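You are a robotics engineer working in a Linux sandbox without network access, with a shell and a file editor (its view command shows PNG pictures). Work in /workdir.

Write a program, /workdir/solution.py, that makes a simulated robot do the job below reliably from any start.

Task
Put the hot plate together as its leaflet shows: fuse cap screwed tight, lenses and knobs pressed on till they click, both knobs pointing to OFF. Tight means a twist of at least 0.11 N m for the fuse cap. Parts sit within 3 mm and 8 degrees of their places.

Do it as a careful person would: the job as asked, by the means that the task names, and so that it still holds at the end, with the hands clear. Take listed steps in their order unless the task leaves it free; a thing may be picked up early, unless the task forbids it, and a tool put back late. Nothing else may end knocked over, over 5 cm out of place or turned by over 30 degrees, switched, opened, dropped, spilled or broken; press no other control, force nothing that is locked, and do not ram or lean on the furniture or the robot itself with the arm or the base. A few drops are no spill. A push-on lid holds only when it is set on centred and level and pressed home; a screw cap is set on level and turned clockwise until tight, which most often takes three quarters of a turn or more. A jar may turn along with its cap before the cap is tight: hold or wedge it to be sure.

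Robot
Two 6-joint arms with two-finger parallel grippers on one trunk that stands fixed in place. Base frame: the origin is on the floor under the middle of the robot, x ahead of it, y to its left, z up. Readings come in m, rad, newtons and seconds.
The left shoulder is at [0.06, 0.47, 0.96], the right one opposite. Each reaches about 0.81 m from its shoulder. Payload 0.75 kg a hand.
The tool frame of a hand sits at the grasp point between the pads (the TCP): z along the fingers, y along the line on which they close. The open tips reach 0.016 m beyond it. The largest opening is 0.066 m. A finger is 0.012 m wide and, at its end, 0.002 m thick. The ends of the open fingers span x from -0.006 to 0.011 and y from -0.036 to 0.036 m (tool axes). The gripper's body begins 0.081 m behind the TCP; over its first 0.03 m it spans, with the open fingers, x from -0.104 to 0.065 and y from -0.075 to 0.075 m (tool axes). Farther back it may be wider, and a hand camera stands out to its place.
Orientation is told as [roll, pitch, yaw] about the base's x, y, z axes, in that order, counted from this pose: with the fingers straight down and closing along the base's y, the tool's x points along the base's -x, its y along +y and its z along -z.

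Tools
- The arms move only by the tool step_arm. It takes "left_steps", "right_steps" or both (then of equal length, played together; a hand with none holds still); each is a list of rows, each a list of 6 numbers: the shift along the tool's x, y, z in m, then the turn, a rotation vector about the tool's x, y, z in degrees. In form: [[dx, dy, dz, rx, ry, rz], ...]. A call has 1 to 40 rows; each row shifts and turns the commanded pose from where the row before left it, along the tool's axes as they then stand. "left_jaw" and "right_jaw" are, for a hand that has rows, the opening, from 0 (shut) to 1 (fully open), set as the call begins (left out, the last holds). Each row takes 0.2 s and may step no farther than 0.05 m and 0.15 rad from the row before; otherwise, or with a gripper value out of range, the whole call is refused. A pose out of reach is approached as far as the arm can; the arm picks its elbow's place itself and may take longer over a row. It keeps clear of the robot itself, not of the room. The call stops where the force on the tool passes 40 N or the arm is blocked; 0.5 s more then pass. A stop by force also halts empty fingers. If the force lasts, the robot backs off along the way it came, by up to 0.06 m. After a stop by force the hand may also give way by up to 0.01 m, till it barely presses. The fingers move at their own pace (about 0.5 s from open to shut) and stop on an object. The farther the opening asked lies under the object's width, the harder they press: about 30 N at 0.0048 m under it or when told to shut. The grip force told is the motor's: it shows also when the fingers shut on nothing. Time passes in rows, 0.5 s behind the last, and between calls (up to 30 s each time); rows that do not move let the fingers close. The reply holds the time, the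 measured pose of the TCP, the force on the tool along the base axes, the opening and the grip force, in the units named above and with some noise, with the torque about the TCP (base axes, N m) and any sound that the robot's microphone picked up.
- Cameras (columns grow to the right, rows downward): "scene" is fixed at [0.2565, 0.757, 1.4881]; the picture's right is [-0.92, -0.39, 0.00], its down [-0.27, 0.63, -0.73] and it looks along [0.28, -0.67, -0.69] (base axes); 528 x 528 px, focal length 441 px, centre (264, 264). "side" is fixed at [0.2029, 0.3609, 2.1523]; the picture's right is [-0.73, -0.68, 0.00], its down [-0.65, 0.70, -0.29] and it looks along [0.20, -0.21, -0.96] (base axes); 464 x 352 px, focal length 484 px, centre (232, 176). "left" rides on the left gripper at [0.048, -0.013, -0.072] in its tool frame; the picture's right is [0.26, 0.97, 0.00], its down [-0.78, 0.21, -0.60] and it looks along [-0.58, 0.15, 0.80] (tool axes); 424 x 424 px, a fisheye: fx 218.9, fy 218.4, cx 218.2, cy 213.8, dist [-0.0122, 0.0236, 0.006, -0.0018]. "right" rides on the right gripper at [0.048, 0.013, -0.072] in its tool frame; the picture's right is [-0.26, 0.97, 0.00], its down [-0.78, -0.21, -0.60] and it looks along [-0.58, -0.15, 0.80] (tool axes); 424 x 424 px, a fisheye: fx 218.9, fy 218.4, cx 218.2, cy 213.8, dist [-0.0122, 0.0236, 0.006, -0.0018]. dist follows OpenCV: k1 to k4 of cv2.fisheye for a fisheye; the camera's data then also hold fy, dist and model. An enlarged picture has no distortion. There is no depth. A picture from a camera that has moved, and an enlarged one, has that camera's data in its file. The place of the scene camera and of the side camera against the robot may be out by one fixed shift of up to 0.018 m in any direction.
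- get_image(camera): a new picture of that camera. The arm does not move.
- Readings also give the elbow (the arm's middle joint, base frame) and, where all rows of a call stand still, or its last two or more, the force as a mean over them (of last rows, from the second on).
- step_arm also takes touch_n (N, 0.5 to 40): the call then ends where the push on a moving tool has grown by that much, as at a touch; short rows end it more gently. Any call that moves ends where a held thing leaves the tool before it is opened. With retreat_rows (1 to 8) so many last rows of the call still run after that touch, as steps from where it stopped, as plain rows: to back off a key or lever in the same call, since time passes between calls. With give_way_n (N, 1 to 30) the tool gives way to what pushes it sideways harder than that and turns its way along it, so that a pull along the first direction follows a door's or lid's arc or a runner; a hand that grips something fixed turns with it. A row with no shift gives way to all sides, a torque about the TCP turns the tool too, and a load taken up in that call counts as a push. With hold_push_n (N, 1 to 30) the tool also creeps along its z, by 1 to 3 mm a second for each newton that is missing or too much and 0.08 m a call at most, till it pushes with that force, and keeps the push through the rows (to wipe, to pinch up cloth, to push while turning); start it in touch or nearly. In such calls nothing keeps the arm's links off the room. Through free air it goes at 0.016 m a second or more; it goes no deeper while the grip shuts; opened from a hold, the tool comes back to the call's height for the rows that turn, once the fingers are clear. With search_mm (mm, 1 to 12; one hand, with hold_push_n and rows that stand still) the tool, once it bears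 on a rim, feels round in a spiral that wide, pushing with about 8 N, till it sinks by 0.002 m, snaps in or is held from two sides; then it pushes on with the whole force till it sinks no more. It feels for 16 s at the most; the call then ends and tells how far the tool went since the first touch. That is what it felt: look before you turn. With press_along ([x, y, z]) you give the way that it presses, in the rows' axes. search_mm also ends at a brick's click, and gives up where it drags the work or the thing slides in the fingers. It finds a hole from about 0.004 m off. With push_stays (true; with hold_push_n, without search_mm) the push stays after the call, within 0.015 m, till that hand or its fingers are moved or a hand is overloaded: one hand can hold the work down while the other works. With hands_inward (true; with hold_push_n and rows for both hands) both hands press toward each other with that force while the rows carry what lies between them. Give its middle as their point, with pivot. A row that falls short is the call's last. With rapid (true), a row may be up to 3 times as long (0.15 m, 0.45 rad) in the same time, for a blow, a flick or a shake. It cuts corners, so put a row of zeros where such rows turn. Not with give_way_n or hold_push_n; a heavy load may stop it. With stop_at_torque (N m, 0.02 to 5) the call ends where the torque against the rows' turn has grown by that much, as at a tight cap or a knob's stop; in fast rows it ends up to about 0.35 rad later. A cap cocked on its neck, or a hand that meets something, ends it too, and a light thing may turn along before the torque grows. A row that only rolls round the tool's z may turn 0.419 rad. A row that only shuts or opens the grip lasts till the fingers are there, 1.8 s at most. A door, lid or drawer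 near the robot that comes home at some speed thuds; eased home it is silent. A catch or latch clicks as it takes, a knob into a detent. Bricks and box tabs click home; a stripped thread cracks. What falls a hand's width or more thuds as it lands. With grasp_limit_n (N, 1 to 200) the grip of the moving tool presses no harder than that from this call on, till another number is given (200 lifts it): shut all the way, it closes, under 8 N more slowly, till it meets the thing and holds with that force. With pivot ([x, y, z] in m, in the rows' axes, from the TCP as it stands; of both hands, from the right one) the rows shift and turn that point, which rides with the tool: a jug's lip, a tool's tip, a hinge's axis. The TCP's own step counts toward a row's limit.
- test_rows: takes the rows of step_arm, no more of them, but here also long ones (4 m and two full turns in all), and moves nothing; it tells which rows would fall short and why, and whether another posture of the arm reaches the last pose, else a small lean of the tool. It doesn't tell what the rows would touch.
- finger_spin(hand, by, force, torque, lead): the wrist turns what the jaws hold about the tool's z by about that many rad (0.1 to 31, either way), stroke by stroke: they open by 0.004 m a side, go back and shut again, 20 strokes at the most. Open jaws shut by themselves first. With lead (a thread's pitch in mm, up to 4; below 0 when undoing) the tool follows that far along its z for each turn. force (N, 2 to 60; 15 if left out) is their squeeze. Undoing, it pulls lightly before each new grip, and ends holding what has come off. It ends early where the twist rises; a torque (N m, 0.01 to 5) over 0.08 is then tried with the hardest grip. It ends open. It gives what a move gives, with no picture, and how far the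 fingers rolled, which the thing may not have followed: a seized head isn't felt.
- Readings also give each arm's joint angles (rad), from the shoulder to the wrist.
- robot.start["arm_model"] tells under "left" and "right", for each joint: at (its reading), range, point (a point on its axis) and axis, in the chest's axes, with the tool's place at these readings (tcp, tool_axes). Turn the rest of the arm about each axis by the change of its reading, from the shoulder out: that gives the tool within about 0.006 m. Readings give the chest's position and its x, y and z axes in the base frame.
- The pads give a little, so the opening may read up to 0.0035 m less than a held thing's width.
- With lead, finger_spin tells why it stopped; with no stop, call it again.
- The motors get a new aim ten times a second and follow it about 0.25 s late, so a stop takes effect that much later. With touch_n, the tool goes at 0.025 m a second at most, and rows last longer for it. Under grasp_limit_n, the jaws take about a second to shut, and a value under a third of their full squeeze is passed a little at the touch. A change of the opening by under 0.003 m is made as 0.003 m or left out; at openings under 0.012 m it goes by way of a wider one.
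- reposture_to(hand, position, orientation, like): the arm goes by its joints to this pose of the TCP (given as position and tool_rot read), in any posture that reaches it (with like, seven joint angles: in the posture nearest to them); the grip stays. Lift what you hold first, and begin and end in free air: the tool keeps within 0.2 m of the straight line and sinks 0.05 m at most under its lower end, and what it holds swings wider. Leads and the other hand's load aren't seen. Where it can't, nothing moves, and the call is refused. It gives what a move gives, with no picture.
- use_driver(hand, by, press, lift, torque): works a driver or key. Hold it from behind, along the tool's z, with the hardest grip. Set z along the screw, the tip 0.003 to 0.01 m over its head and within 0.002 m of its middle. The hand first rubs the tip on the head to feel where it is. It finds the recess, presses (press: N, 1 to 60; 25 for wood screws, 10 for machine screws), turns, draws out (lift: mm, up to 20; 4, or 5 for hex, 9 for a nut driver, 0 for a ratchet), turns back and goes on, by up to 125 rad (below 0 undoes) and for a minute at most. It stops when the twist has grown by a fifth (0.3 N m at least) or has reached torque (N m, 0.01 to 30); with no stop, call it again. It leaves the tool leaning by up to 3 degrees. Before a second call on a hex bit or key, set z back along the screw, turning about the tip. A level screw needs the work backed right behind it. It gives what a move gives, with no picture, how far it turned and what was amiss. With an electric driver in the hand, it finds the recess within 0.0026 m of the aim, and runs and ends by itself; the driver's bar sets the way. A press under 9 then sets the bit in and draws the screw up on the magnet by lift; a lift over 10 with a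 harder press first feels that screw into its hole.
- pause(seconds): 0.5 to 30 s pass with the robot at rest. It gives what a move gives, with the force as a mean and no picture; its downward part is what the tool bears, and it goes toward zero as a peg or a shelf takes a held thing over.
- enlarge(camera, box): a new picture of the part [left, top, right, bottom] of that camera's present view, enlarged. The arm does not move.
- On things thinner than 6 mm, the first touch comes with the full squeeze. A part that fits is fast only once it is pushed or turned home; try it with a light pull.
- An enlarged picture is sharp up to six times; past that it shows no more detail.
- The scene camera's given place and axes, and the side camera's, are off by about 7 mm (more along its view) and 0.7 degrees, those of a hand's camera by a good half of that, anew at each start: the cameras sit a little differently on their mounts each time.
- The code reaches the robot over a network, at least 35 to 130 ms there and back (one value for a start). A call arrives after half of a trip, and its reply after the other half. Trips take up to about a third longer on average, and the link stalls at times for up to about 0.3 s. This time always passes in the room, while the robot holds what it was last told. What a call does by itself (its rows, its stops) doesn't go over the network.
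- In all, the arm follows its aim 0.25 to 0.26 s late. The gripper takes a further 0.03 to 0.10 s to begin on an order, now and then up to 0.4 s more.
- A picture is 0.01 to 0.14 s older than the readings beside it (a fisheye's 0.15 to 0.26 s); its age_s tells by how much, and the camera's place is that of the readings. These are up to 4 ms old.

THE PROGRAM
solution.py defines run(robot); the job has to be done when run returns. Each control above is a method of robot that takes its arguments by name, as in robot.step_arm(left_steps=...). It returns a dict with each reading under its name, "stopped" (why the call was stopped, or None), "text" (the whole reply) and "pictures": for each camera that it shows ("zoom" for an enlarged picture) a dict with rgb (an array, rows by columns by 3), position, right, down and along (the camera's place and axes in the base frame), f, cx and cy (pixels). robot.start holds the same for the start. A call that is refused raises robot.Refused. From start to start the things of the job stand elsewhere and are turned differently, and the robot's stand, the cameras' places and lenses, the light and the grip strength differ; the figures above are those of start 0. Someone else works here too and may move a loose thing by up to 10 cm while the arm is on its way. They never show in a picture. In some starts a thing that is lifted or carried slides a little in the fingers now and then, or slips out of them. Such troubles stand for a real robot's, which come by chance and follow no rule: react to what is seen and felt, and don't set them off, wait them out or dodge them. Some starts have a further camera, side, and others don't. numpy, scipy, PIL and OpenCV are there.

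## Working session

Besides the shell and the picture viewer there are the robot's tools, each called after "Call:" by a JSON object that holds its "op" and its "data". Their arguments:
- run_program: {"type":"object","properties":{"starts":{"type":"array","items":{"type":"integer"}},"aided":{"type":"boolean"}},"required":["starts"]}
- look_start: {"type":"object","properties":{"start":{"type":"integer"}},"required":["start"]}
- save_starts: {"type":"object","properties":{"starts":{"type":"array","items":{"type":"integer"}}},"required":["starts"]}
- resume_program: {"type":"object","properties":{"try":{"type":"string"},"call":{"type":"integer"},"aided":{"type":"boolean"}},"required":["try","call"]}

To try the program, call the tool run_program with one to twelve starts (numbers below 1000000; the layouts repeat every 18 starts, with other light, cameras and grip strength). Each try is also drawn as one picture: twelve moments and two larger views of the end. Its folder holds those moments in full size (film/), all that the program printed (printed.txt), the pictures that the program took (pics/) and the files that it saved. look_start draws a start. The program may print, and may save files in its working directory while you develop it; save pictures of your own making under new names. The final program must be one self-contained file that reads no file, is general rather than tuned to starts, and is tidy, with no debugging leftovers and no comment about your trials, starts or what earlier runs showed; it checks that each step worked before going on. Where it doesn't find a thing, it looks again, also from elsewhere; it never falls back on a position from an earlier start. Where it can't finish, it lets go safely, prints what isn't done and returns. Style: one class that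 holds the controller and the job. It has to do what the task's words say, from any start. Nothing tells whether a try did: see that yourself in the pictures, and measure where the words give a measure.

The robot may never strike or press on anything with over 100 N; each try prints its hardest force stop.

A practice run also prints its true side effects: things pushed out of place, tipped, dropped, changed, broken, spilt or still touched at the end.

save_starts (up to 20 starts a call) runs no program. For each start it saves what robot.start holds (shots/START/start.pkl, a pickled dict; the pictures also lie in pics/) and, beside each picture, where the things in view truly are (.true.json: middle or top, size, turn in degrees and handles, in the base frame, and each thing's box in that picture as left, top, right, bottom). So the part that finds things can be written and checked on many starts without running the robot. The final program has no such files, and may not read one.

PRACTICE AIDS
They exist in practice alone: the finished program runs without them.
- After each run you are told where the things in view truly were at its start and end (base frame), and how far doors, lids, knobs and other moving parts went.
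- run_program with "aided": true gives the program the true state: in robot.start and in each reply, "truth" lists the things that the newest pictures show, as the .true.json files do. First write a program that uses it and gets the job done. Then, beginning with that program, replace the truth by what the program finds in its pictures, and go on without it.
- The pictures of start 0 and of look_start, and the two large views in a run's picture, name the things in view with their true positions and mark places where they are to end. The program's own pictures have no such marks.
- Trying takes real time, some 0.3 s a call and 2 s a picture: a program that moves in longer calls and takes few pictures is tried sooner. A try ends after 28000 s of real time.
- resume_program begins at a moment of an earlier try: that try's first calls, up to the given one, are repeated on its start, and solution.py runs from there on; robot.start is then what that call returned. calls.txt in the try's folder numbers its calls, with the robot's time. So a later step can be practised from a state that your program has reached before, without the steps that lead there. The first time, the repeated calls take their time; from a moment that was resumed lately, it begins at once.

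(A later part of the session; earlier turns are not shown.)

View /workdir/tmp/a.png

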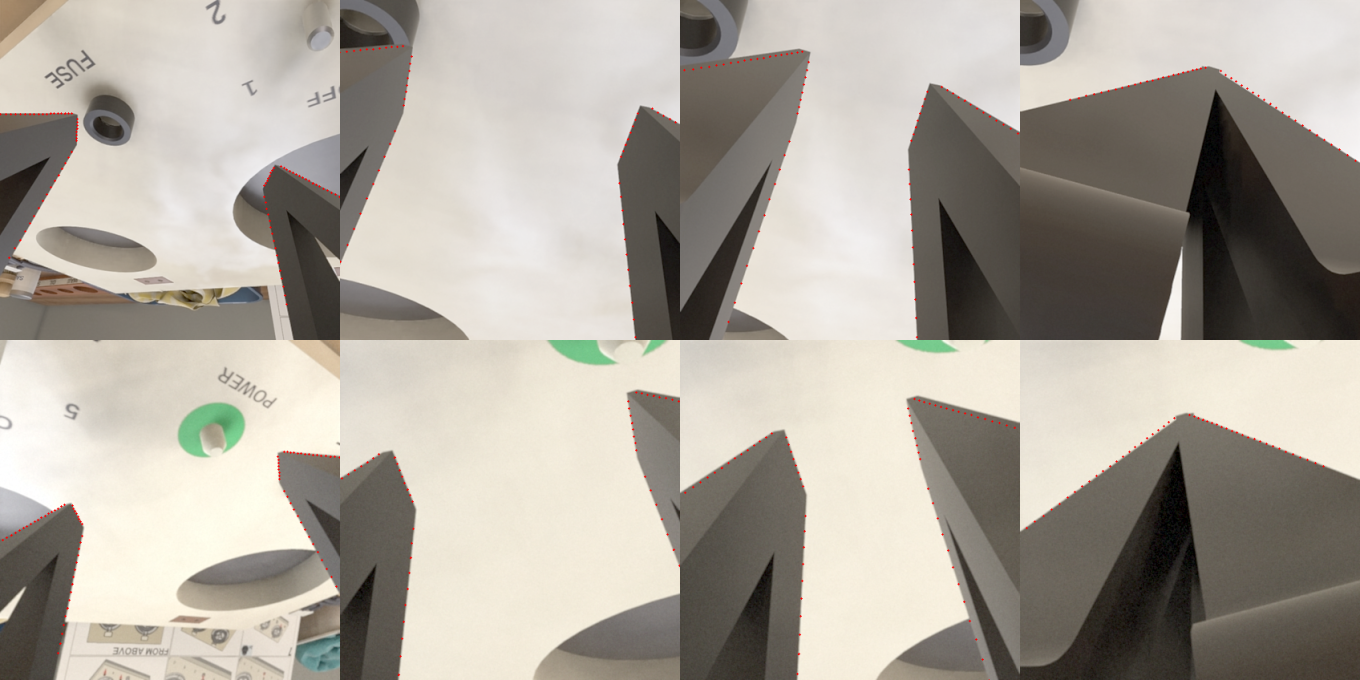

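```bash
cd /workdir; ls; cat build.sh; cat dev.py; wc -l src/*
```

```text
__pycache__
ba0.py
ba1.py
build.sh
dev.py
e1.py
e2.py
err0.py
exp_base.py
exp_lib.py
fing.py
fit0.py
kin0.py
lib.py
logs.py
mont.py
pics
plot.py
runs
shots
solution.py
src
start0
tmp
vis0.py
#!/bin/bash
cd /workdir; cat src/[0-8]*.py > lib.py
if [ -z "$1" ]; then cat lib.py src/90_run.py > solution.py; else cat lib.py dev.py $1 > solution.py; fi
python3 -m py_compile solution.py


# ---- dev hooks
import pickle, time
np.set_printoptions(precision=3, suppress=True, linewidth=200)
LOG = []
def _wrap():
    om = Job.match_plate
    def match_plate(self, view):
        m = om(self, view); view.match = (m.agree, m.seen, np.round(m.step[:3] / MM, 1).tolist(), np.round(m.step[3:] / DEG, 2).tolist()); return m
    Job.match_plate = match_plate
    omv = globals()['make_view']
    def mv(p):
        v = omv(p); v.raw = p; return v
    globals()['make_view'] = mv
    op = Job.picture
    def picture(self, hand, *a, **k):
        v = op(self, hand, *a, **k)
        e = dict(view=v, hand=hand, opening=self.opening(hand), tag=getattr(self, 'tag', ''), clock=self.reading['clock'],
                 q={h: a.q.copy() for h, a in self.arms.items()}, state=self.state.copy(), cov=self.cov.astype(np.float32), mounted=list(self.mounted), truth=self.reading.get('truth'))
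        v.index = len(LOG); LOG.append(e)
        return v
    Job.picture = picture
    ol = Job.look
    def look(self, hand, *a, **k):
        v = ol(self, hand, *a, **k); LOG[-1].update(after=self.state.copy(), tools={h: self.tool(h) for h in HANDS}, plate=self.plate())
        if getattr(self, 'verbose', 0): print('look', v.index, hand, v.anchored, v.match)
        return v
    Job.look = look
_wrap()
def save_log(job):
    out = []
    for e in LOG:
        e = dict(e); v = e.pop('view'); e['raw'] = dict(v.raw); e['raw']['rgb'] = cv2.imencode('.png', v.raw['rgb'])[1]; e['T'] = v.T; e['match'] = getattr(v, 'match', None)
        e['hidden'] = np.packbits(v.hidden > 0); out.append(e)
    pickle.dump(dict(log=out, start=dict(job.robot.start), state=job.state, cov=job.cov), open('log.pkl', 'wb'))
import builtins, traceback
_out = open('out.txt', 'w')
def print(*a, **k):
    builtins.print(*a, file=_out, flush=True, **k)
def run(robot):
    j = Job(robot)
    try: body(j)
    except Exception:
        print(traceback.format_exc()); builtins.print('CRASH', traceback.format_exc()[-300:])
    finally: save_log(j)
   33 src/00_head.py
   86 src/10_geom.py
  120 src/20_vision.py
  259 src/30_robot.py
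  498 total
```

```bash
cd /workdir; cat src/00_head.py src/10_geom.py src/20_vision.py
```

```text
"""Assembles the hot plate: bowls, heating elements, fuse, fuse cap, lamp lenses, knobs.

The hand cameras measure the hot plate in every picture; a Kalman filter turns that into
the arms' true poses. Parts are found and followed by fitting their outlines. Lengths are
in metres, angles in radians, and a pose is a 4 x 4 matrix in the base frame.
"""
from types import SimpleNamespace as Record

import cv2
import numpy as np
from scipy.spatial.transform import Rotation

MM, DEG = 1e-3, np.pi / 180
X, Y, Z = np.eye(3)
HANDS = ('left', 'right')
JOINTS = [0, 1, 3, 4, 5, 6]
PLAY = np.array([3., 22., 7., 9., 8., 7.]) * 1e-3      # dead band of each joint
FULL_OPENING = 66 * MM
TIP = 16 * MM                                          # finger ends beyond the TCP

# The hot plate, from the middle of its top; x runs from the controls to the back.
PLATE_HALF = np.array([135., 200.]) * MM
PLATE_HEIGHT = 60 * MM
ROW = -100 * MM
WELLS = {'large': (12 * MM, 96 * MM, 65 * MM), 'small': (12 * MM, -104 * MM, 53 * MM)}
SOCKETS = {'large': (107.3 * MM, 96 * MM), 'small': (95.3 * MM, -104 * MM)}
LAMPS = (('red lens', 160 * MM), ('green lens', -36 * MM), ('red lens', -168 * MM))
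SHAFTS = (96 * MM, -104 * MM)
FUSE_HOLDER = 22 * MM

# Sections of a finger along the tool's z: z, least x, greatest x, thickness.
FINGER = np.array([[16, -6, 6, 2], [-22, -9, 15, 20], [-45, -12, 22, 30], [-70, -14, 24, 30]]) * MM


def unit(v):
    return v / (np.linalg.norm(v, axis=-1, keepdims=True) + 1e-12)


def pose(position=(0, 0, 0), turn=(0, 0, 0)):
    """A pose from a position and a rotation vector or matrix."""
    T = np.eye(4)
    turn = np.array(turn, float)
    T[:3, :3] = turn if turn.ndim == 2 else cv2.Rodrigues(turn)[0]
    T[:3, 3] = position
    return T


def inverse(T):
    return pose(-T[:3, :3].T @ T[:3, 3], T[:3, :3].T)


def carry(T, points):
    return np.asarray(points) @ T[:3, :3].T + T[:3, 3]


def nudge(T, step):
    """T shifted by step[:3] and turned about its own origin by step[3:], in outer axes."""
    return pose(T[:3, 3] + step[:3], cv2.Rodrigues(np.array(step[3:], float))[0] @ T[:3, :3])


def gap(T, start):
    """The step that nudges start onto T."""
    return np.r_[T[:3, 3] - start[:3, 3], Rotation.from_matrix(T[:3, :3] @ start[:3, :3].T).as_rotvec()]


def raised(T, height):
    return pose(height * Z) @ T


def leaning(position, heading, tilt):
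    """A tool pose whose fingers lean from straight down by tilt toward heading."""
    return pose(position, heading * Z) @ pose(turn=(np.pi - tilt) * Y)


def wrap(angle):
    return (angle + np.pi) % (2 * np.pi) - np.pi


def ring(radius, z=0., n=24, centre=(0, 0)):
    """Points of a level circle and their outward directions."""
    a = np.arange(n) * 2 * np.pi / n
    out = np.c_[np.cos(a), np.sin(a), 0 * a]
    return radius * out + [*centre, z], out


def rectangle(centre, half, spacing, z=0.):
    """Points of a level rectangle and their outward directions."""
    points, out = [], []
    for across, along, a, b in ((X, Y, *half), (Y, X, *half[::-1])):
        for side in (-1, 1):
            for t in np.linspace(2 * MM - b, b - 2 * MM, int(2 * b / spacing)):
                points.append(np.array([*centre, z]) + side * a * across + t * along)
                out.append(side * across)
    return np.array(points), np.array(out)


def arm_forward(arm, q):
    s = arm.sense
    upper, fore = q[1] + arm.crank, q[1] + q[2]
    T = pose(arm.shoulder, s * q[0] * Z)
    T = T @ pose(arm.links[0] * (np.sin(upper) * X + np.cos(upper) * Z), fore * Y)
    T = T @ pose(arm.links[1] * Z, s * q[3] * Z) @ pose(turn=q[4] * Y)
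    return T @ pose(arm.links[2] * Z, s * q[5] * Z)


def arm_inverse(arm, T):
    """Joint angles for one tool pose or many; a pose out of reach gives a straight elbow."""
    a, b, c = arm.links
    w = T[..., :3, 3] - c * T[..., :3, 2] - arm.shoulder
    swing, level = np.arctan2(w[..., 1], w[..., 0]), np.hypot(w[..., 0], w[..., 1])
    bend = np.arccos(np.clip((level ** 2 + w[..., 2] ** 2 - a * a - b * b) / (2 * a * b), -1, 1))
    upper = np.arctan2(level, w[..., 2]) - np.arctan2(b * np.sin(bend), a + b * np.cos(bend))
    fore = Rotation.from_euler('ZY', np.stack([swing, upper + bend], -1)).as_matrix()
    R = np.swapaxes(fore, -1, -2) @ T[..., :3, :3]
    s = arm.sense
    return np.stack([s * swing, upper - arm.crank, bend + arm.crank,
                     s * np.arctan2(R[..., 1, 2], R[..., 0, 2]), np.arccos(np.clip(R[..., 2, 2], -1, 1)),
                     s * np.arctan2(R[..., 2, 1], -R[..., 2, 0])], -1)


def make_view(picture):
    """A picture with its lens data and the camera's pose as read."""
    axes = Rotation.from_matrix(np.array([picture['right'], picture['down'], picture['along']]).T)
    return Record(rgb=cv2.GaussianBlur(picture['rgb'].astype(np.float32), (0, 0), .6),
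                  T=pose(picture['position'], axes.as_matrix()), dist=picture.get('dist'),
                  f=np.array([picture['f'], picture.get('fy', picture['f'])]),
                  c=np.array([picture['cx'], picture['cy']]) - .5, hidden=None)


def to_pixels(view, q):
    """Pixels of points that are given in the camera's own frame."""
    if view.dist is None:
        return q[..., :2] / np.maximum(q[..., 2:], 1e-4) * view.f + view.c
    r = np.hypot(q[..., 0], q[..., 1]) + 1e-12
    t = np.minimum(np.arctan2(r, q[..., 2]), 1.5)
    return q[..., :2] * (t * np.polyval([*view.dist[::-1], 1], t * t) / r)[..., None] * view.f + view.c


def project(view, points):
    return to_pixels(view, carry(inverse(view.T), points))


def rays(view, pixels):
    m = (np.asarray(pixels, float) - view.c) / view.f
    d = np.linalg.norm(m, axis=-1, keepdims=True) + 1e-12
    t = np.arctan(d)
    if view.dist is not None:
        t = d
        for _ in range(8):
            t = d / np.polyval([*view.dist[::-1], 1], t * t)
    return np.concatenate([m / d * np.sin(t), np.cos(t)], -1) @ view.T[:3, :3].T


def on_level(view, pixels, z):
    r = rays(view, pixels)
    return view.T[:3, 3] + r * (z - view.T[2, 3]) / np.minimum(r[..., 2:], -1e-3)


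def sample(image, pixels, border=np.nan):
    p = np.clip(pixels, -1e4, 1e4).astype(np.float32)
    if p.ndim == 2:
        return sample(image, p[:, None], border)[:, 0]
    return cv2.remap(image, p[..., 0], p[..., 1], cv2.INTER_LINEAR, borderValue=(border,) * 3)


def paleness(rgb):
    return .5 * np.minimum(rgb[..., 0], rgb[..., 1]) + .5 * rgb[..., 2]


def normals(view, points, along, toward):
    """Pixels of edge points and the edges' normals in the picture, on the side of toward."""
    at = project(view, points)
    t = unit(project(view, points + 1e-4 * along) - at)
    n = np.c_[-t[:, 1], t[:, 0]]
    side = np.sum(n * (project(view, points + 1e-4 * toward) - at), 1)
    return at, n * np.where(side < 0, -1, 1)[:, None]


def seek_edges(view, image, at, n, reach, least, signed=True):
    """Offsets along n from each pixel to a clear edge within reach, or nan.

    With signed, the image has to rise along n; else any change of colour counts.
    """
    reach = np.broadcast_to(reach, len(at))[:, None]
    s = np.arange(-np.ceil(reach.max()) - 1.5, np.ceil(reach.max()) + 1.6, .5)
    where = at[:, None] + s[:, None] * n[:, None]
    profile = sample(image, where)
    if view.hidden is not None:
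        profile[sample(view.hidden, where, 1.) > 0] = np.nan
    rise = profile[:, 2:] - profile[:, :-2]
    if not signed:
        rise = np.linalg.norm(rise, axis=-1)
    before, here, after, s = rise[:, :-2], rise[:, 1:-1], rise[:, 2:], s[2:-2]
    peak = (here >= before) & (here >= after) & (here > least) & (abs(s) <= reach)
    merit = np.where(peak, np.minimum(here, 4 * least + .1 * here) * np.exp(-.7 * (s / reach) ** 2), 0)
    pick = np.arange(len(at)), merit.argmax(1)
    a, b, c = before[pick], here[pick], after[pick]
    return np.where(merit[pick] > 0, s[pick[1]] + .25 * (a - c) / (a - 2 * b + c - 1e-6), np.nan)


def slopes(view, points, n, origin):
    """How far each edge moves along n in the picture for a nudge of its body about origin."""
    at = project(view, points)
    g = np.stack([np.sum((project(view, points + 1e-5 * e) - at) * n, 1) for e in (X, Y, Z)], 1) / 1e-5
    return np.c_[g, np.cross(points - origin, g)]


def plate_edges(covered=()):
    """Edge points of the hot plate's top, with directions toward the cream paint."""
    points, out = rectangle((0, 0), PLATE_HALF, 6 * MM)
    pieces = [(points, -out)] + [ring(12 * MM, 0, 28, (ROW, y)) for _, y in LAMPS]
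    for size, (x, y, r) in WELLS.items():
        if size + ' bowl' not in covered:
            pieces.append(ring(r, 0, 56, (x, y)))
        if size + ' element' not in covered:
            pieces.append(rectangle(SOCKETS[size], (11 * MM, 20 * MM), 5 * MM))
    return np.vstack([p for p, _ in pieces]), np.vstack([d for _, d in pieces])


def plate_guesses(view, places):
    """The poses of the hot plate that suit a picture best, at the given heights."""
    cell, half = 5 * MM, 52
    x, y = np.meshgrid(np.arange(.1, 1.1, cell), np.arange(-.65, .65, cell), indexing='ij')
    points, toward = plate_edges()
    guesses = []
    for z in places:
        pixels = project(view, np.stack([x, y, 0 * x + z], -1))
        flat = sample(np.where(view.hidden > 0, np.nan, paleness(view.rgb)).astype(np.float32), pixels)
        grad = cv2.GaussianBlur(np.nan_to_num(np.stack(np.gradient(flat), -1)), (0, 0), 1.3)
        grad /= np.linalg.norm(grad, axis=-1, keepdims=True) + 4
        for yaw in np.arange(-30, 31, 5) * DEG:
            R = pose(turn=yaw * Z)
            stamp = np.zeros((2 * half + 1, 2 * half + 1, 2), np.float32)
            i, j = np.round(carry(R, points)[:, :2] / cell).astype(int).T + half
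            stamp[i, j] = carry(R, toward)[:, :2]
            _, score, _, (j, i) = cv2.minMaxLoc(cv2.matchTemplate(grad, stamp, cv2.TM_CCORR))
            guesses.append((score, [x[i + half, 0], y[0, j + half], z, yaw]))
    return [np.array(g) for _, g in sorted(guesses, key=lambda g: -g[0])[:8]]
```

```bash
cd /workdir; cat src/30_robot.py; cat logs.py; cat e1.py e2.py
```

```text
class Job:
    """The controller of both arms and the assembly job."""

    def __init__(self, robot):
        self.robot, self.reading = robot, robot.start
        self.arms = {hand: self.make_arm(hand, 4 + 21 * k) for k, hand in enumerate(HANDS)}
        # Filter state: the plate's x, y, z, yaw; for each arm its joint offsets (6), its sag (3),
        # its camera's seat (6) and what these leave unexplained at the present pose (6).
        self.local_spread = np.r_[[.7 * MM] * 3, [.12 * DEG] * 3]
        spread = np.r_[np.array([1, 1.2, 1.2, 2.5, 2.5, 2.5, .5, .5, .5]) * DEG,
                       [2.5 * MM] * 3, [.35 * DEG] * 3, self.local_spread]
        self.state = np.zeros(46)
        self.cov = np.diag(np.r_[.02, .02, .02, 4 * DEG, spread, spread] ** 2)
        self.mounted, self.parts = [], []

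    # ---------------------------------------------------------------- where things truly are

    def make_arm(self, hand, first):
        start = self.robot.start
        model = start['arm_model'][hand]
        shoulder, elbow, wrist = np.array(model['point'])[[1, 3, 5]]
        upper = elbow - shoulder
        q = np.array(model['at'])[JOINTS]
        arm = Record(shoulder=shoulder + np.round(start['chest position'], 3),
                     sense=np.sign(model['axis'][0][2]), limits=np.array(model['range'])[JOINTS],
                     links=[np.linalg.norm(v) for v in (upper, wrist - elbow, model['tcp'] - wrist)],
                     crank=np.arctan2(upper @ np.cross(model['axis'][1], Z), upper[2]) - q[1],
                     q=q, aim=q.copy(), slack=PLAY / 2, held=None,
                     offsets=slice(first, first + 6), sag=slice(first + 6, first + 9),
                     seat=slice(first + 9, first + 15), local=slice(first + 15, first + 21))
        arm.camera = inverse(arm_forward(arm, q)) @ make_view(start['pictures'][hand]).T
        return arm

    def plate(self, state=None):
        state = self.state if state is None else state
        return pose(state[:3], state[3] * Z)

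    def joint_errors(self, arm, q, state):
        lean = np.sin([q[1] + arm.crank, q[1] + q[2], q[1] + q[2] + q[4]])
        errors = state[arm.offsets].copy()
        errors[[1, 2, 4]] += state[arm.sag] * np.cumsum(lean[::-1])[::-1] / [3, 2, 1]
        return errors

    def tool(self, hand, state=None):
        """The tool's true pose."""
        arm, state = self.arms[hand], self.state if state is None else state
        return nudge(arm_forward(arm, arm.q + self.joint_errors(arm, arm.q, state)), state[arm.local])

    def camera(self, hand, state=None):
        arm, state = self.arms[hand], self.state if state is None else state
        return self.tool(hand, state) @ nudge(arm.camera, state[arm.seat])

    def joints_for(self, hand, T):
        """The joint readings at which the tool truly is at T."""
        arm = self.arms[hand]
        q = arm_inverse(arm, nudge(T, -self.state[arm.local]))
        return q - self.joint_errors(arm, q, self.state)

    def reachable(self, hand, T, bend=.4):
        arm, q = self.arms[hand], self.joints_for(hand, T)
        return (min(q[2] - arm.crank - bend, 1.5 - abs(q[3]), q[4] - .25) > 0
                and np.all((q > arm.limits[:, 0] + .08) & (q < arm.limits[:, 1] - .08)))

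    def opening(self, hand):
        return self.reading[hand + '_grip_width']

    # ---------------------------------------------------------------- moving

    def take_reading(self, reply):
        self.reading = reply
        for hand, arm in self.arms.items():
            q = np.array(reply[hand + '_joint angles'])[JOINTS]
            travel = gap(arm_forward(arm, q), arm_forward(arm, arm.q))
            keep = np.exp(-np.linalg.norm(travel * [1, 1, 1, .15, .15, .15]) / .2)
            self.state[arm.local] *= keep
            self.cov[arm.local] *= keep
            self.cov[:, arm.local] *= keep
            self.cov[arm.local, arm.local] += np.diag(self.local_spread ** 2 * (1 - keep ** 2))
            moved = q - arm.q
            arm.slack = np.where(moved > .0015, 0, np.where(moved < -.0015, PLAY, arm.slack))
            arm.q = q

    def play(self, hand, aims, opening=None, rest=0, **options):
        """Sends the arm through joint aims. Tells whether it got through them all."""
        arm = self.arms[hand]
        poses = [arm_forward(arm, q) for q in [arm.aim, *aims]]
        rows = [gap(inverse(a) @ b, np.eye(4)) / [1, 1, 1, DEG, DEG, DEG] for a, b in zip(poses, poses[1:])]
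        rows = [row.tolist() for row in rows] + [[0.] * 6] * rest
        if opening is not None:
            options[hand + '_jaw'] = float(np.clip(opening / FULL_OPENING, 0, 1))
        if len(aims):
            arm.slack = np.clip(arm.slack - (aims[-1] - arm.aim), 0, PLAY)
            arm.aim = np.array(aims[-1])
        for first in range(0, len(rows), 40):
            reply = self.robot.step_arm(**{hand + '_steps': rows[first:first + 40]}, **options)
            self.take_reading(reply)
            if reply['stopped'] or any('out of reach' in key for key in reply):
                arm.aim = arm.q.copy()
                return False
        return True

    def wind_up(self, arm, goal, moving=True):
        """The aim that brings the joints to goal in spite of their dead bands."""
        ahead = goal - arm.q
        return arm.aim + moving * (ahead + np.where(ahead > 0, arm.slack, arm.slack - PLAY))

    def course(self, hand, T, stride=.04):
        """Joint aims from here to T: the wrist swings round the shoulder at an even height."""
        arm = self.arms[hand]
        start, end = arm.aim, self.wind_up(arm, self.joints_for(hand, T))
        A, B = arm_forward(arm, start), arm_forward(arm, end)
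        t = np.linspace(0, 1, 21)
        poses = np.array([arm_forward(arm, start + k * (end - start)) for k in t])
        poses[:, 2, 3] = A[2, 3] + t * (B[2, 3] - A[2, 3])
        q = arm_inverse(arm, poses)
        q[:, 2] = np.maximum(q[:, 2], min(start[2], end[2]))
        q[:, 3:] = start[3:] + wrap(q[:, 3:] - start[3:] - t[:, None] * (end - start)[3:]) \
            + t[:, None] * (end - start)[3:]
        steps = np.array([gap(b, a) for a, b in zip(poses, poses[1:])])
        cost = np.maximum(np.linalg.norm(steps[:, :3], axis=1) / stride,
                          np.linalg.norm(steps[:, 3:], axis=1) / .13) + 1e-6
        along = np.r_[0, np.cumsum(cost)]
        marks = np.linspace(0, along[-1], int(along[-1]) + 2)[1:]
        return np.array([np.interp(marks, along, joint) for joint in q.T]).T

    def go(self, hand, T, stride=.04, **options):
        return self.play(hand, self.course(hand, T, stride), **options)

    def settle(self, hand, T, tolerance=1 * MM, point=(0, 0, 0), tries=8):
        """Creeps up on T till a point of the tool is within tolerance of its place."""
        arm = self.arms[hand]
        for _ in range(tries):
            miss = carry(T, point) - carry(self.tool(hand), point)
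            askew = np.linalg.norm(gap(T, self.tool(hand))[3:])
            if np.linalg.norm(miss * [1, 1, .5]) < tolerance and askew < 1 * DEG:
                return True
            goal = self.joints_for(hand, T)
            moving = abs(goal - arm.q) > np.array([.8, 1.5, 2, 3, 2, 5]) * 1e-3
            if np.linalg.norm(miss) > .02 or askew > .08:
                self.go(hand, T)
            else:
                self.play(hand, [self.wind_up(arm, goal, moving)])
        return False

    def set_opening(self, hand, opening, **options):
        self.play(hand, [], opening, rest=1, **options)

    # ---------------------------------------------------------------- looking

    def finger_mask(self, hand, view):
        """The pixels that the hand's own fingers may hide."""
        mask = np.zeros(view.rgb.shape[:2], np.uint8)
        tool = self.tool(hand)
        for side in (-1, 1):
            for near, far in zip(FINGER, FINGER[1:]):
                cuts = [near + t * (far - near) for t in np.linspace(0, 1, 4)]
                for a, b in zip(cuts, cuts[1:]):
                    corners = [[x, side * (self.opening(hand) / 2 + y), z]
                               for z, low, high, thick in (a, b) for x in (low, high) for y in (0, thick)]
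                    pixels = np.clip(project(view, carry(tool, corners)), -3000, 3000)
                    cv2.fillConvexPoly(mask, cv2.convexHull(np.round(pixels).astype(np.int32)), 1)
        arm = self.arms[hand]
        doubt = np.sqrt(np.diag(self.cov)[arm.seat][:3].max())
        size = 2 * int(min(view.f[0] * (2 * doubt + .3 * MM) / .09, 40) + 1) + 1
        mask = cv2.dilate(mask, cv2.getStructuringElement(cv2.MORPH_ELLIPSE, (size, size)))
        if view.dist is not None:
            rows, columns = np.indices(mask.shape)
            mask[np.hypot(columns - view.c[0], rows - view.c[1]) > 1.1 * view.f[0]] = 1
        return mask.astype(np.float32)

    def picture(self, hand, about=None, radius=.03):
        """A picture from a hand's camera; with about, enlarged to a ball round that point."""
        if about is None:
            view = make_view(self.robot.get_image(camera=hand)['pictures'][hand])
        else:
            wide = make_view(self.robot.start['pictures'][hand])
            wide.T, size = self.camera(hand), wide.rgb.shape[0]
            half = np.clip(wide.f[0] * radius / np.linalg.norm(about - wide.T[:3, 3]), size / 12, size / 3)
            middle = np.clip(project(wide, about), half, size - half)
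            box = np.round(np.r_[middle - half, middle + half]).astype(int).tolist()
            view = make_view(self.robot.enlarge(camera=hand, box=box)['pictures']['zoom'])
        view.hand, view.T = hand, self.camera(hand)
        view.hidden = self.finger_mask(hand, view)
        return view

    def sensitivity(self, function):
        """The Jacobian of a pose that depends on the filter's state."""
        here = function(self.state)
        return np.array([gap(function(self.state + 1e-6 * e), here) for e in np.eye(len(self.state))]).T / 1e-6

    def absorb(self, jacobian, step, information):
        """Kalman update by a measured nudge of a pose."""
        spread = jacobian @ self.cov @ jacobian.T
        gain = self.cov @ jacobian.T @ np.linalg.solve(information @ spread + np.eye(6), information)
        self.state = self.state + gain @ step
        self.cov = self.cov - gain @ jacobian @ self.cov
        self.cov = (self.cov + self.cov.T) / 2

    def match_plate(self, view):
        """Fits the hot plate's edges to a picture, beginning at what the filter expects."""
        def relative(state):
            return inverse(self.plate(state)) @ self.camera(view.hand, state)

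        jacobian = self.sensitivity(relative)
        prior = jacobian @ self.cov @ jacobian.T + np.diag(np.r_[[.3 * MM] * 3, [.05 * DEG] * 3] ** 2)
        expected, pale = relative(self.state), paleness(view.rgb)
        points, toward = plate_edges(self.mounted)
        local = Record(**{**vars(view), 'T': expected})
        step, spread = np.zeros(6), prior
        for rounds_left in range(9, -1, -1):
            local.T = nudge(expected, step)
            at, n = normals(local, points, np.cross(toward, Z), toward)
            slope = -slopes(local, points, n, local.T[:3, 3])
            seen = sample(view.hidden, at, 1.) == 0
            doubt = np.sqrt(np.einsum('ij,jk,ik->i', slope, spread, slope))
            reach = np.clip(2.5 * doubt, 2, 14 * view.f[0] / 220)
            found = np.full(len(at), np.nan)
            if seen.any():
                found[seen] = seek_edges(view, pale, at[seen], n[seen], reach[seen], 4) + .18
            use = np.isfinite(found)
            J, miss, scale = slope[use], found[use], np.maximum(reach[use] / 5, .35)
            change = np.zeros(6)
            for _ in range(5):
                weight = 1 / (scale ** 2 + (miss - J @ change) ** 2) / 6
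                information = J.T @ (J * weight[:, None])
                pull = J.T @ (weight * miss) - np.linalg.solve(prior, step)
                change = np.linalg.solve(information + np.linalg.inv(prior), pull)
            step = step + change
            spread = .4 * spread + np.linalg.inv(information + np.linalg.inv(prior))
            if reach.max(initial=0, where=seen) <= 2 and abs(J @ change).max(initial=0) < .15:
                break
        agree = int(np.sum(abs(miss - J @ change) < .7))
        measured = step + np.linalg.lstsq(information, np.linalg.solve(prior, step), rcond=1e-10)[0]
        return Record(agree=agree, seen=int(seen.sum()), good=agree >= max(20, .4 * seen.sum()),
                      update=(jacobian, measured, information), step=step)

    def look(self, hand, about=None, radius=.03):
        """A picture whose pose, and with it the filter, is set right by the hot plate in it."""
        view = self.picture(hand, about, radius)
        match = self.match_plate(view)
        if match.good:
            self.absorb(*match.update)
        view.T, view.anchored = self.camera(hand), match.good
        return view

    def find_plate(self, view):
        """Searches a whole picture for the hot plate."""
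        before, tried = self.state.copy(), []
        for guess in plate_guesses(view, np.arange(.72, .91, .03)):
            self.state[:4] = guess
            tried.append((self.match_plate(view), guess))
        match, guess = max(tried, key=lambda t: t[0].agree)
        if match.agree < max(80, .55 * match.seen):
            self.state = before
            return False
        self.state[:4] = guess
        self.absorb(*match.update)
        return True
import pickle, glob, sys
from lib import *
from PIL import Image
np.set_printoptions(precision=3, suppress=True, linewidth=200)
def load(run):
    if not run.startswith('runs/'): run=sorted(glob.glob(f'runs/{run}*'))[-1]
    return pickle.load(open(run+'/log.pkl','rb'))
def view_of(e):
    raw=dict(e['raw']); raw['rgb']=cv2.imdecode(raw['rgb'],1); v=make_view(raw); v.raw=raw; v.read=v.T; v.T=e['T']; v.hand=e['hand']
    n=raw['rgb'].shape[0]; v.hidden=np.unpackbits(e['hidden'])[:n*n].reshape(n,n).astype(np.float32); return v
def tile(ims,cols,out='tmp/a.png',size=None):
    if size: ims=[cv2.resize(i,(size,int(size*i.shape[0]/i.shape[1])),interpolation=cv2.INTER_AREA if size<i.shape[1] else cv2.INTER_CUBIC) for i in ims]
    h=max(i.shape[0] for i in ims); w=max(i.shape[1] for i in ims); M=np.zeros((h*((len(ims)+cols-1)//cols),w*cols,3),np.uint8)
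    for k,i in enumerate(ims): M[k//cols*h:k//cols*h+i.shape[0],k%cols*w:k%cols*w+i.shape[1]]=np.clip(i,0,255)
    Image.fromarray(M).save(out)
def label(im,t):
    im=np.ascontiguousarray(np.clip(im,0,255).astype(np.uint8)); cv2.putText(im,str(t),(3,14),0,.45,(0,0,0),3); cv2.putText(im,str(t),(3,14),0,.45,(255,255,0),1); return im
def fake_job(d,e=None):
    j=Job(Record(start=d['start']))
    if e is None: j.state,j.cov=d['state'].copy(),d['cov'].copy()
    else:
        j.state,j.cov=e['state'].copy(),e['cov'].astype(float); j.mounted=list(e['mounted']); j.reading=dict(j.reading); j.reading[e['hand']+'_grip_width']=e['opening']
        for h in HANDS: j.arms[h].q=e['q'][h]
    return j
def run(robot):
    j = Job(robot); j.verbose = 1
    try: body(j)
    finally: save_log(j)
def body(j):
    park = {h: leaning([.33, .47 * s, 1.02], 0, 0) for h, s in zip(HANDS, (1, -1))}
    j.go('right', park['right'])
    for h, s in zip(HANDS, (1, -1)):
        j.go(h, leaning([.40, .14 * s, 1.05], -25 * DEG * s, 15 * DEG), rest=1)
        j.tag = 'first'
        if h == 'left':
            t = time.time(); v = j.picture(h); print(j.find_plate(v), v.match, j.state[:4], time.time() - t)
        else: j.look(h)
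        j.tag = 'survey'
        P = j.plate()
        for x, y, z, hd, tl in ((-.2, .1, .13, 5, 15), (-.2, .3, .16, 0, 15), (-.06, .3, .16, -20, 25), (-.1, .16, .12, -80, 20)):
            T = P @ leaning([x, y * s, z], hd * DEG * s, tl * DEG)
            print(j.reachable(h, T), j.go(h, T, rest=1), gap(T, j.tool(h)) * 1e3); j.look(h)
        T = P @ leaning([-.09, .05 * s, .045], -45 * s * DEG, 25 * DEG)
        j.go(h, T, rest=1); j.look(h); j.tag = 'tips'
        for w in (.066, .033, .016, 0):
            j.set_opening(h, w); j.look(h, carry(j.tool(h), [0, 0, .008]), max(.02, w * .65))
        j.set_opening(h, .066); j.look(h)
        rng = np.random.default_rng(0)
        for k in range(8):
            G = nudge(T, np.r_[rng.normal(0, .004, 3), rng.normal(0, .01, 3)]); out = []
            for n in range(6):
                j.settle(h, G, .0001, tries=1); out.append(np.round(gap(G, j.tool(h))[:3] * 1e3, 1).tolist())
            print(out)
        j.go(h, raised(T, .1)); j.go(h, park[h])
    print(j.state[:4])
    for a in j.arms.values(): print(j.state[a.offsets] / DEG, j.state[a.sag] / DEG, j.state[a.seat] * 1e3, np.sqrt(np.diag(j.cov))[a.seat] * 1e3)
def body(j):
    h='left'; a=j.arms[h]; tr=[]
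    j.go(h, leaning([.48,.12,.92], -40*DEG, 20*DEG), rest=2)
    def rec(tag): tr.append((tag,a.aim.copy(),a.q.copy(),j.reading['left_position'],j.reading['left_tool_rot'],j.reading['left_contact_force'],j.reading['clock']))
    for k in range(6): j.play(h,[],rest=1); rec('still')
    for sg in (1,-1):
        for k in range(45):
            j.play(h,[a.aim+sg*np.array([.7,1.5,1.2,1.5,1.2,1.5])*1e-3]); rec('s')
    for sg in (1,-1):
        for k in range(12):
            j.play(h,[a.aim+sg*np.array([.7,1.5,1.2,1.5,1.2,1.5])*4e-3]); rec('b')
            j.play(h,[],rest=2); rec('b')
    pickle.dump(tr,open('tr.pkl','wb'))
```

```bash
cd /workdir; ls runs runs/* | head -80; ls shots/0 shots/0/pics; cat shots/0/pics/*scene*.true.json | head -c 3500
```

```text
runs:
002_start0
003_start0
004_start0
005_start6
006_start1
006_start14
007_start1

runs/002_start0:
calls.txt
film
film.png
pics
printed.txt
solution.py

runs/003_start0:
calls.txt
film
film.png
pics
printed.txt
solution.py

runs/004_start0:
calls.txt
film
film.png
log.pkl
pics
printed.txt
solution.py

runs/005_start6:
calls.txt
film
film.png
log.pkl
pics
printed.txt
solution.py
tr.pkl

runs/006_start1:
calls.txt
film
film.png
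log.pkl
pics
printed.txt
solution.py

runs/006_start14:
calls.txt
film
film.png
log.pkl
pics
printed.txt
solution.py

runs/007_start1:
calls.txt
film
film.png
log.pkl
out.txt
pics
printed.txt
solution.py
tr.pkl
shots/0:
pics
start.pkl

shots/0/pics:
000_left.json
000_left.png
000_left.true.json
000_right.json
000_right.png
000_right.true.json
000_scene.json
000_scene.png
000_scene.true.json
000_side.json
000_side.png
000_side.true.json
{"time_s": 0.0, "things": [{"name": "large chrome bowl", "centre": [0.48, 0.37, 0.768], "size": [0.153, 0.153, 0.032], "yaw": -90.0, "tilt": 0, "foot_top_z": [0.752, 0.784], "box": [195, 333, 280, 409]}, {"name": "large heating element", "centre": [0.658, 0.37, 0.77], "size": [0.129, 0.176, 0.032], "yaw": -90.0, "tilt": 0, "foot_top_z": [0.754, 0.786], "box": [112, 313, 195, 367]}, {"name": "small chrome bowl", "centre": [0.441, -0.292, 0.768], "size": [0.129, 0.129, 0.032], "yaw": 57.0, "tilt": 0, "foot_top_z": [0.752, 0.784], "box": [325, 174, 372, 204]}, {"name": "small heating element", "centre": [0.658, -0.26, 0.77], "size": [0.106, 0.152, 0.032], "yaw": -90.0, "tilt": 0, "foot_top_z": [0.754, 0.786], "box": [247, 167, 298, 188]}, {"name": "cartridge fuse", "centre": [0.427, 0.075, 0.776], "size": [0.01, 0.01, 0.048], "yaw": -90.0, "tilt": 0, "foot_top_z": [0.752, 0.8], "box": [311, 265, 317, 279]}, {"name": "control knob", "centre": [0.429, 0.25, 0.763], "size": [0.035, 0.035, 0.022], "yaw": -65.0, "tilt": 0, "foot_top_z": [0.752, 0.774], "box": [276, 326, 295, 345]}, {"name": "control knob", "centre": [0.412, -0.111, 0.763], "size": [0.035, 0.035, 0.022], "yaw": -98.0, "tilt": 0, "foot_top_z": [0.752, 0.774], "box": [333, 225, 348, 240]}, {"name": "red lamp lens", "centre": [0.415, 0.184, 0.76], "size": [0.016, 0.016, 0.016], "yaw":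 -25.0, "tilt": 0, "foot_top_z": [0.752, 0.768], "box": [299, 309, 307, 319]}, {"name": "red lamp lens", "centre": [0.386, 0.057, 0.748], "size": [0.016, 0.016, 0.016], "yaw": 20.0, "tilt": 0, "foot_top_z": [0.74, 0.756], "box": [328, 278, 336, 287]}, {"name": "green lamp lens", "centre": [0.448, -0.038, 0.76], "size": [0.016, 0.016, 0.016], "yaw": 92.0, "tilt": 0, "foot_top_z": [0.752, 0.768], "box": [315, 243, 322, 251]}, {"name": "fuse cap", "centre": [0.441, -0.167, 0.764], "size": [0.027, 0.027, 0.025], "yaw": 58.0, "tilt": 0, "foot_top_z": [0.752, 0.777], "box": [330, 210, 342, 223]}, {"name": "hot plate", "centre": [0.612, 0.055, 0.788], "size": [0.4, 0.272, 0.072], "yaw": -90.0, "tilt": 0, "foot_top_z": [0.752, 0.824], "box": [147, 181, 323, 328]}, {"name": "hot plate parts board", "centre": [0.575, 0.055, 0.755], "size": [0.84, 0.36, 0.03], "yaw": -90.0, "tilt": 0, "foot_top_z": [0.74, 0.77], "box": [84, 162, 363, 446]}]}
```

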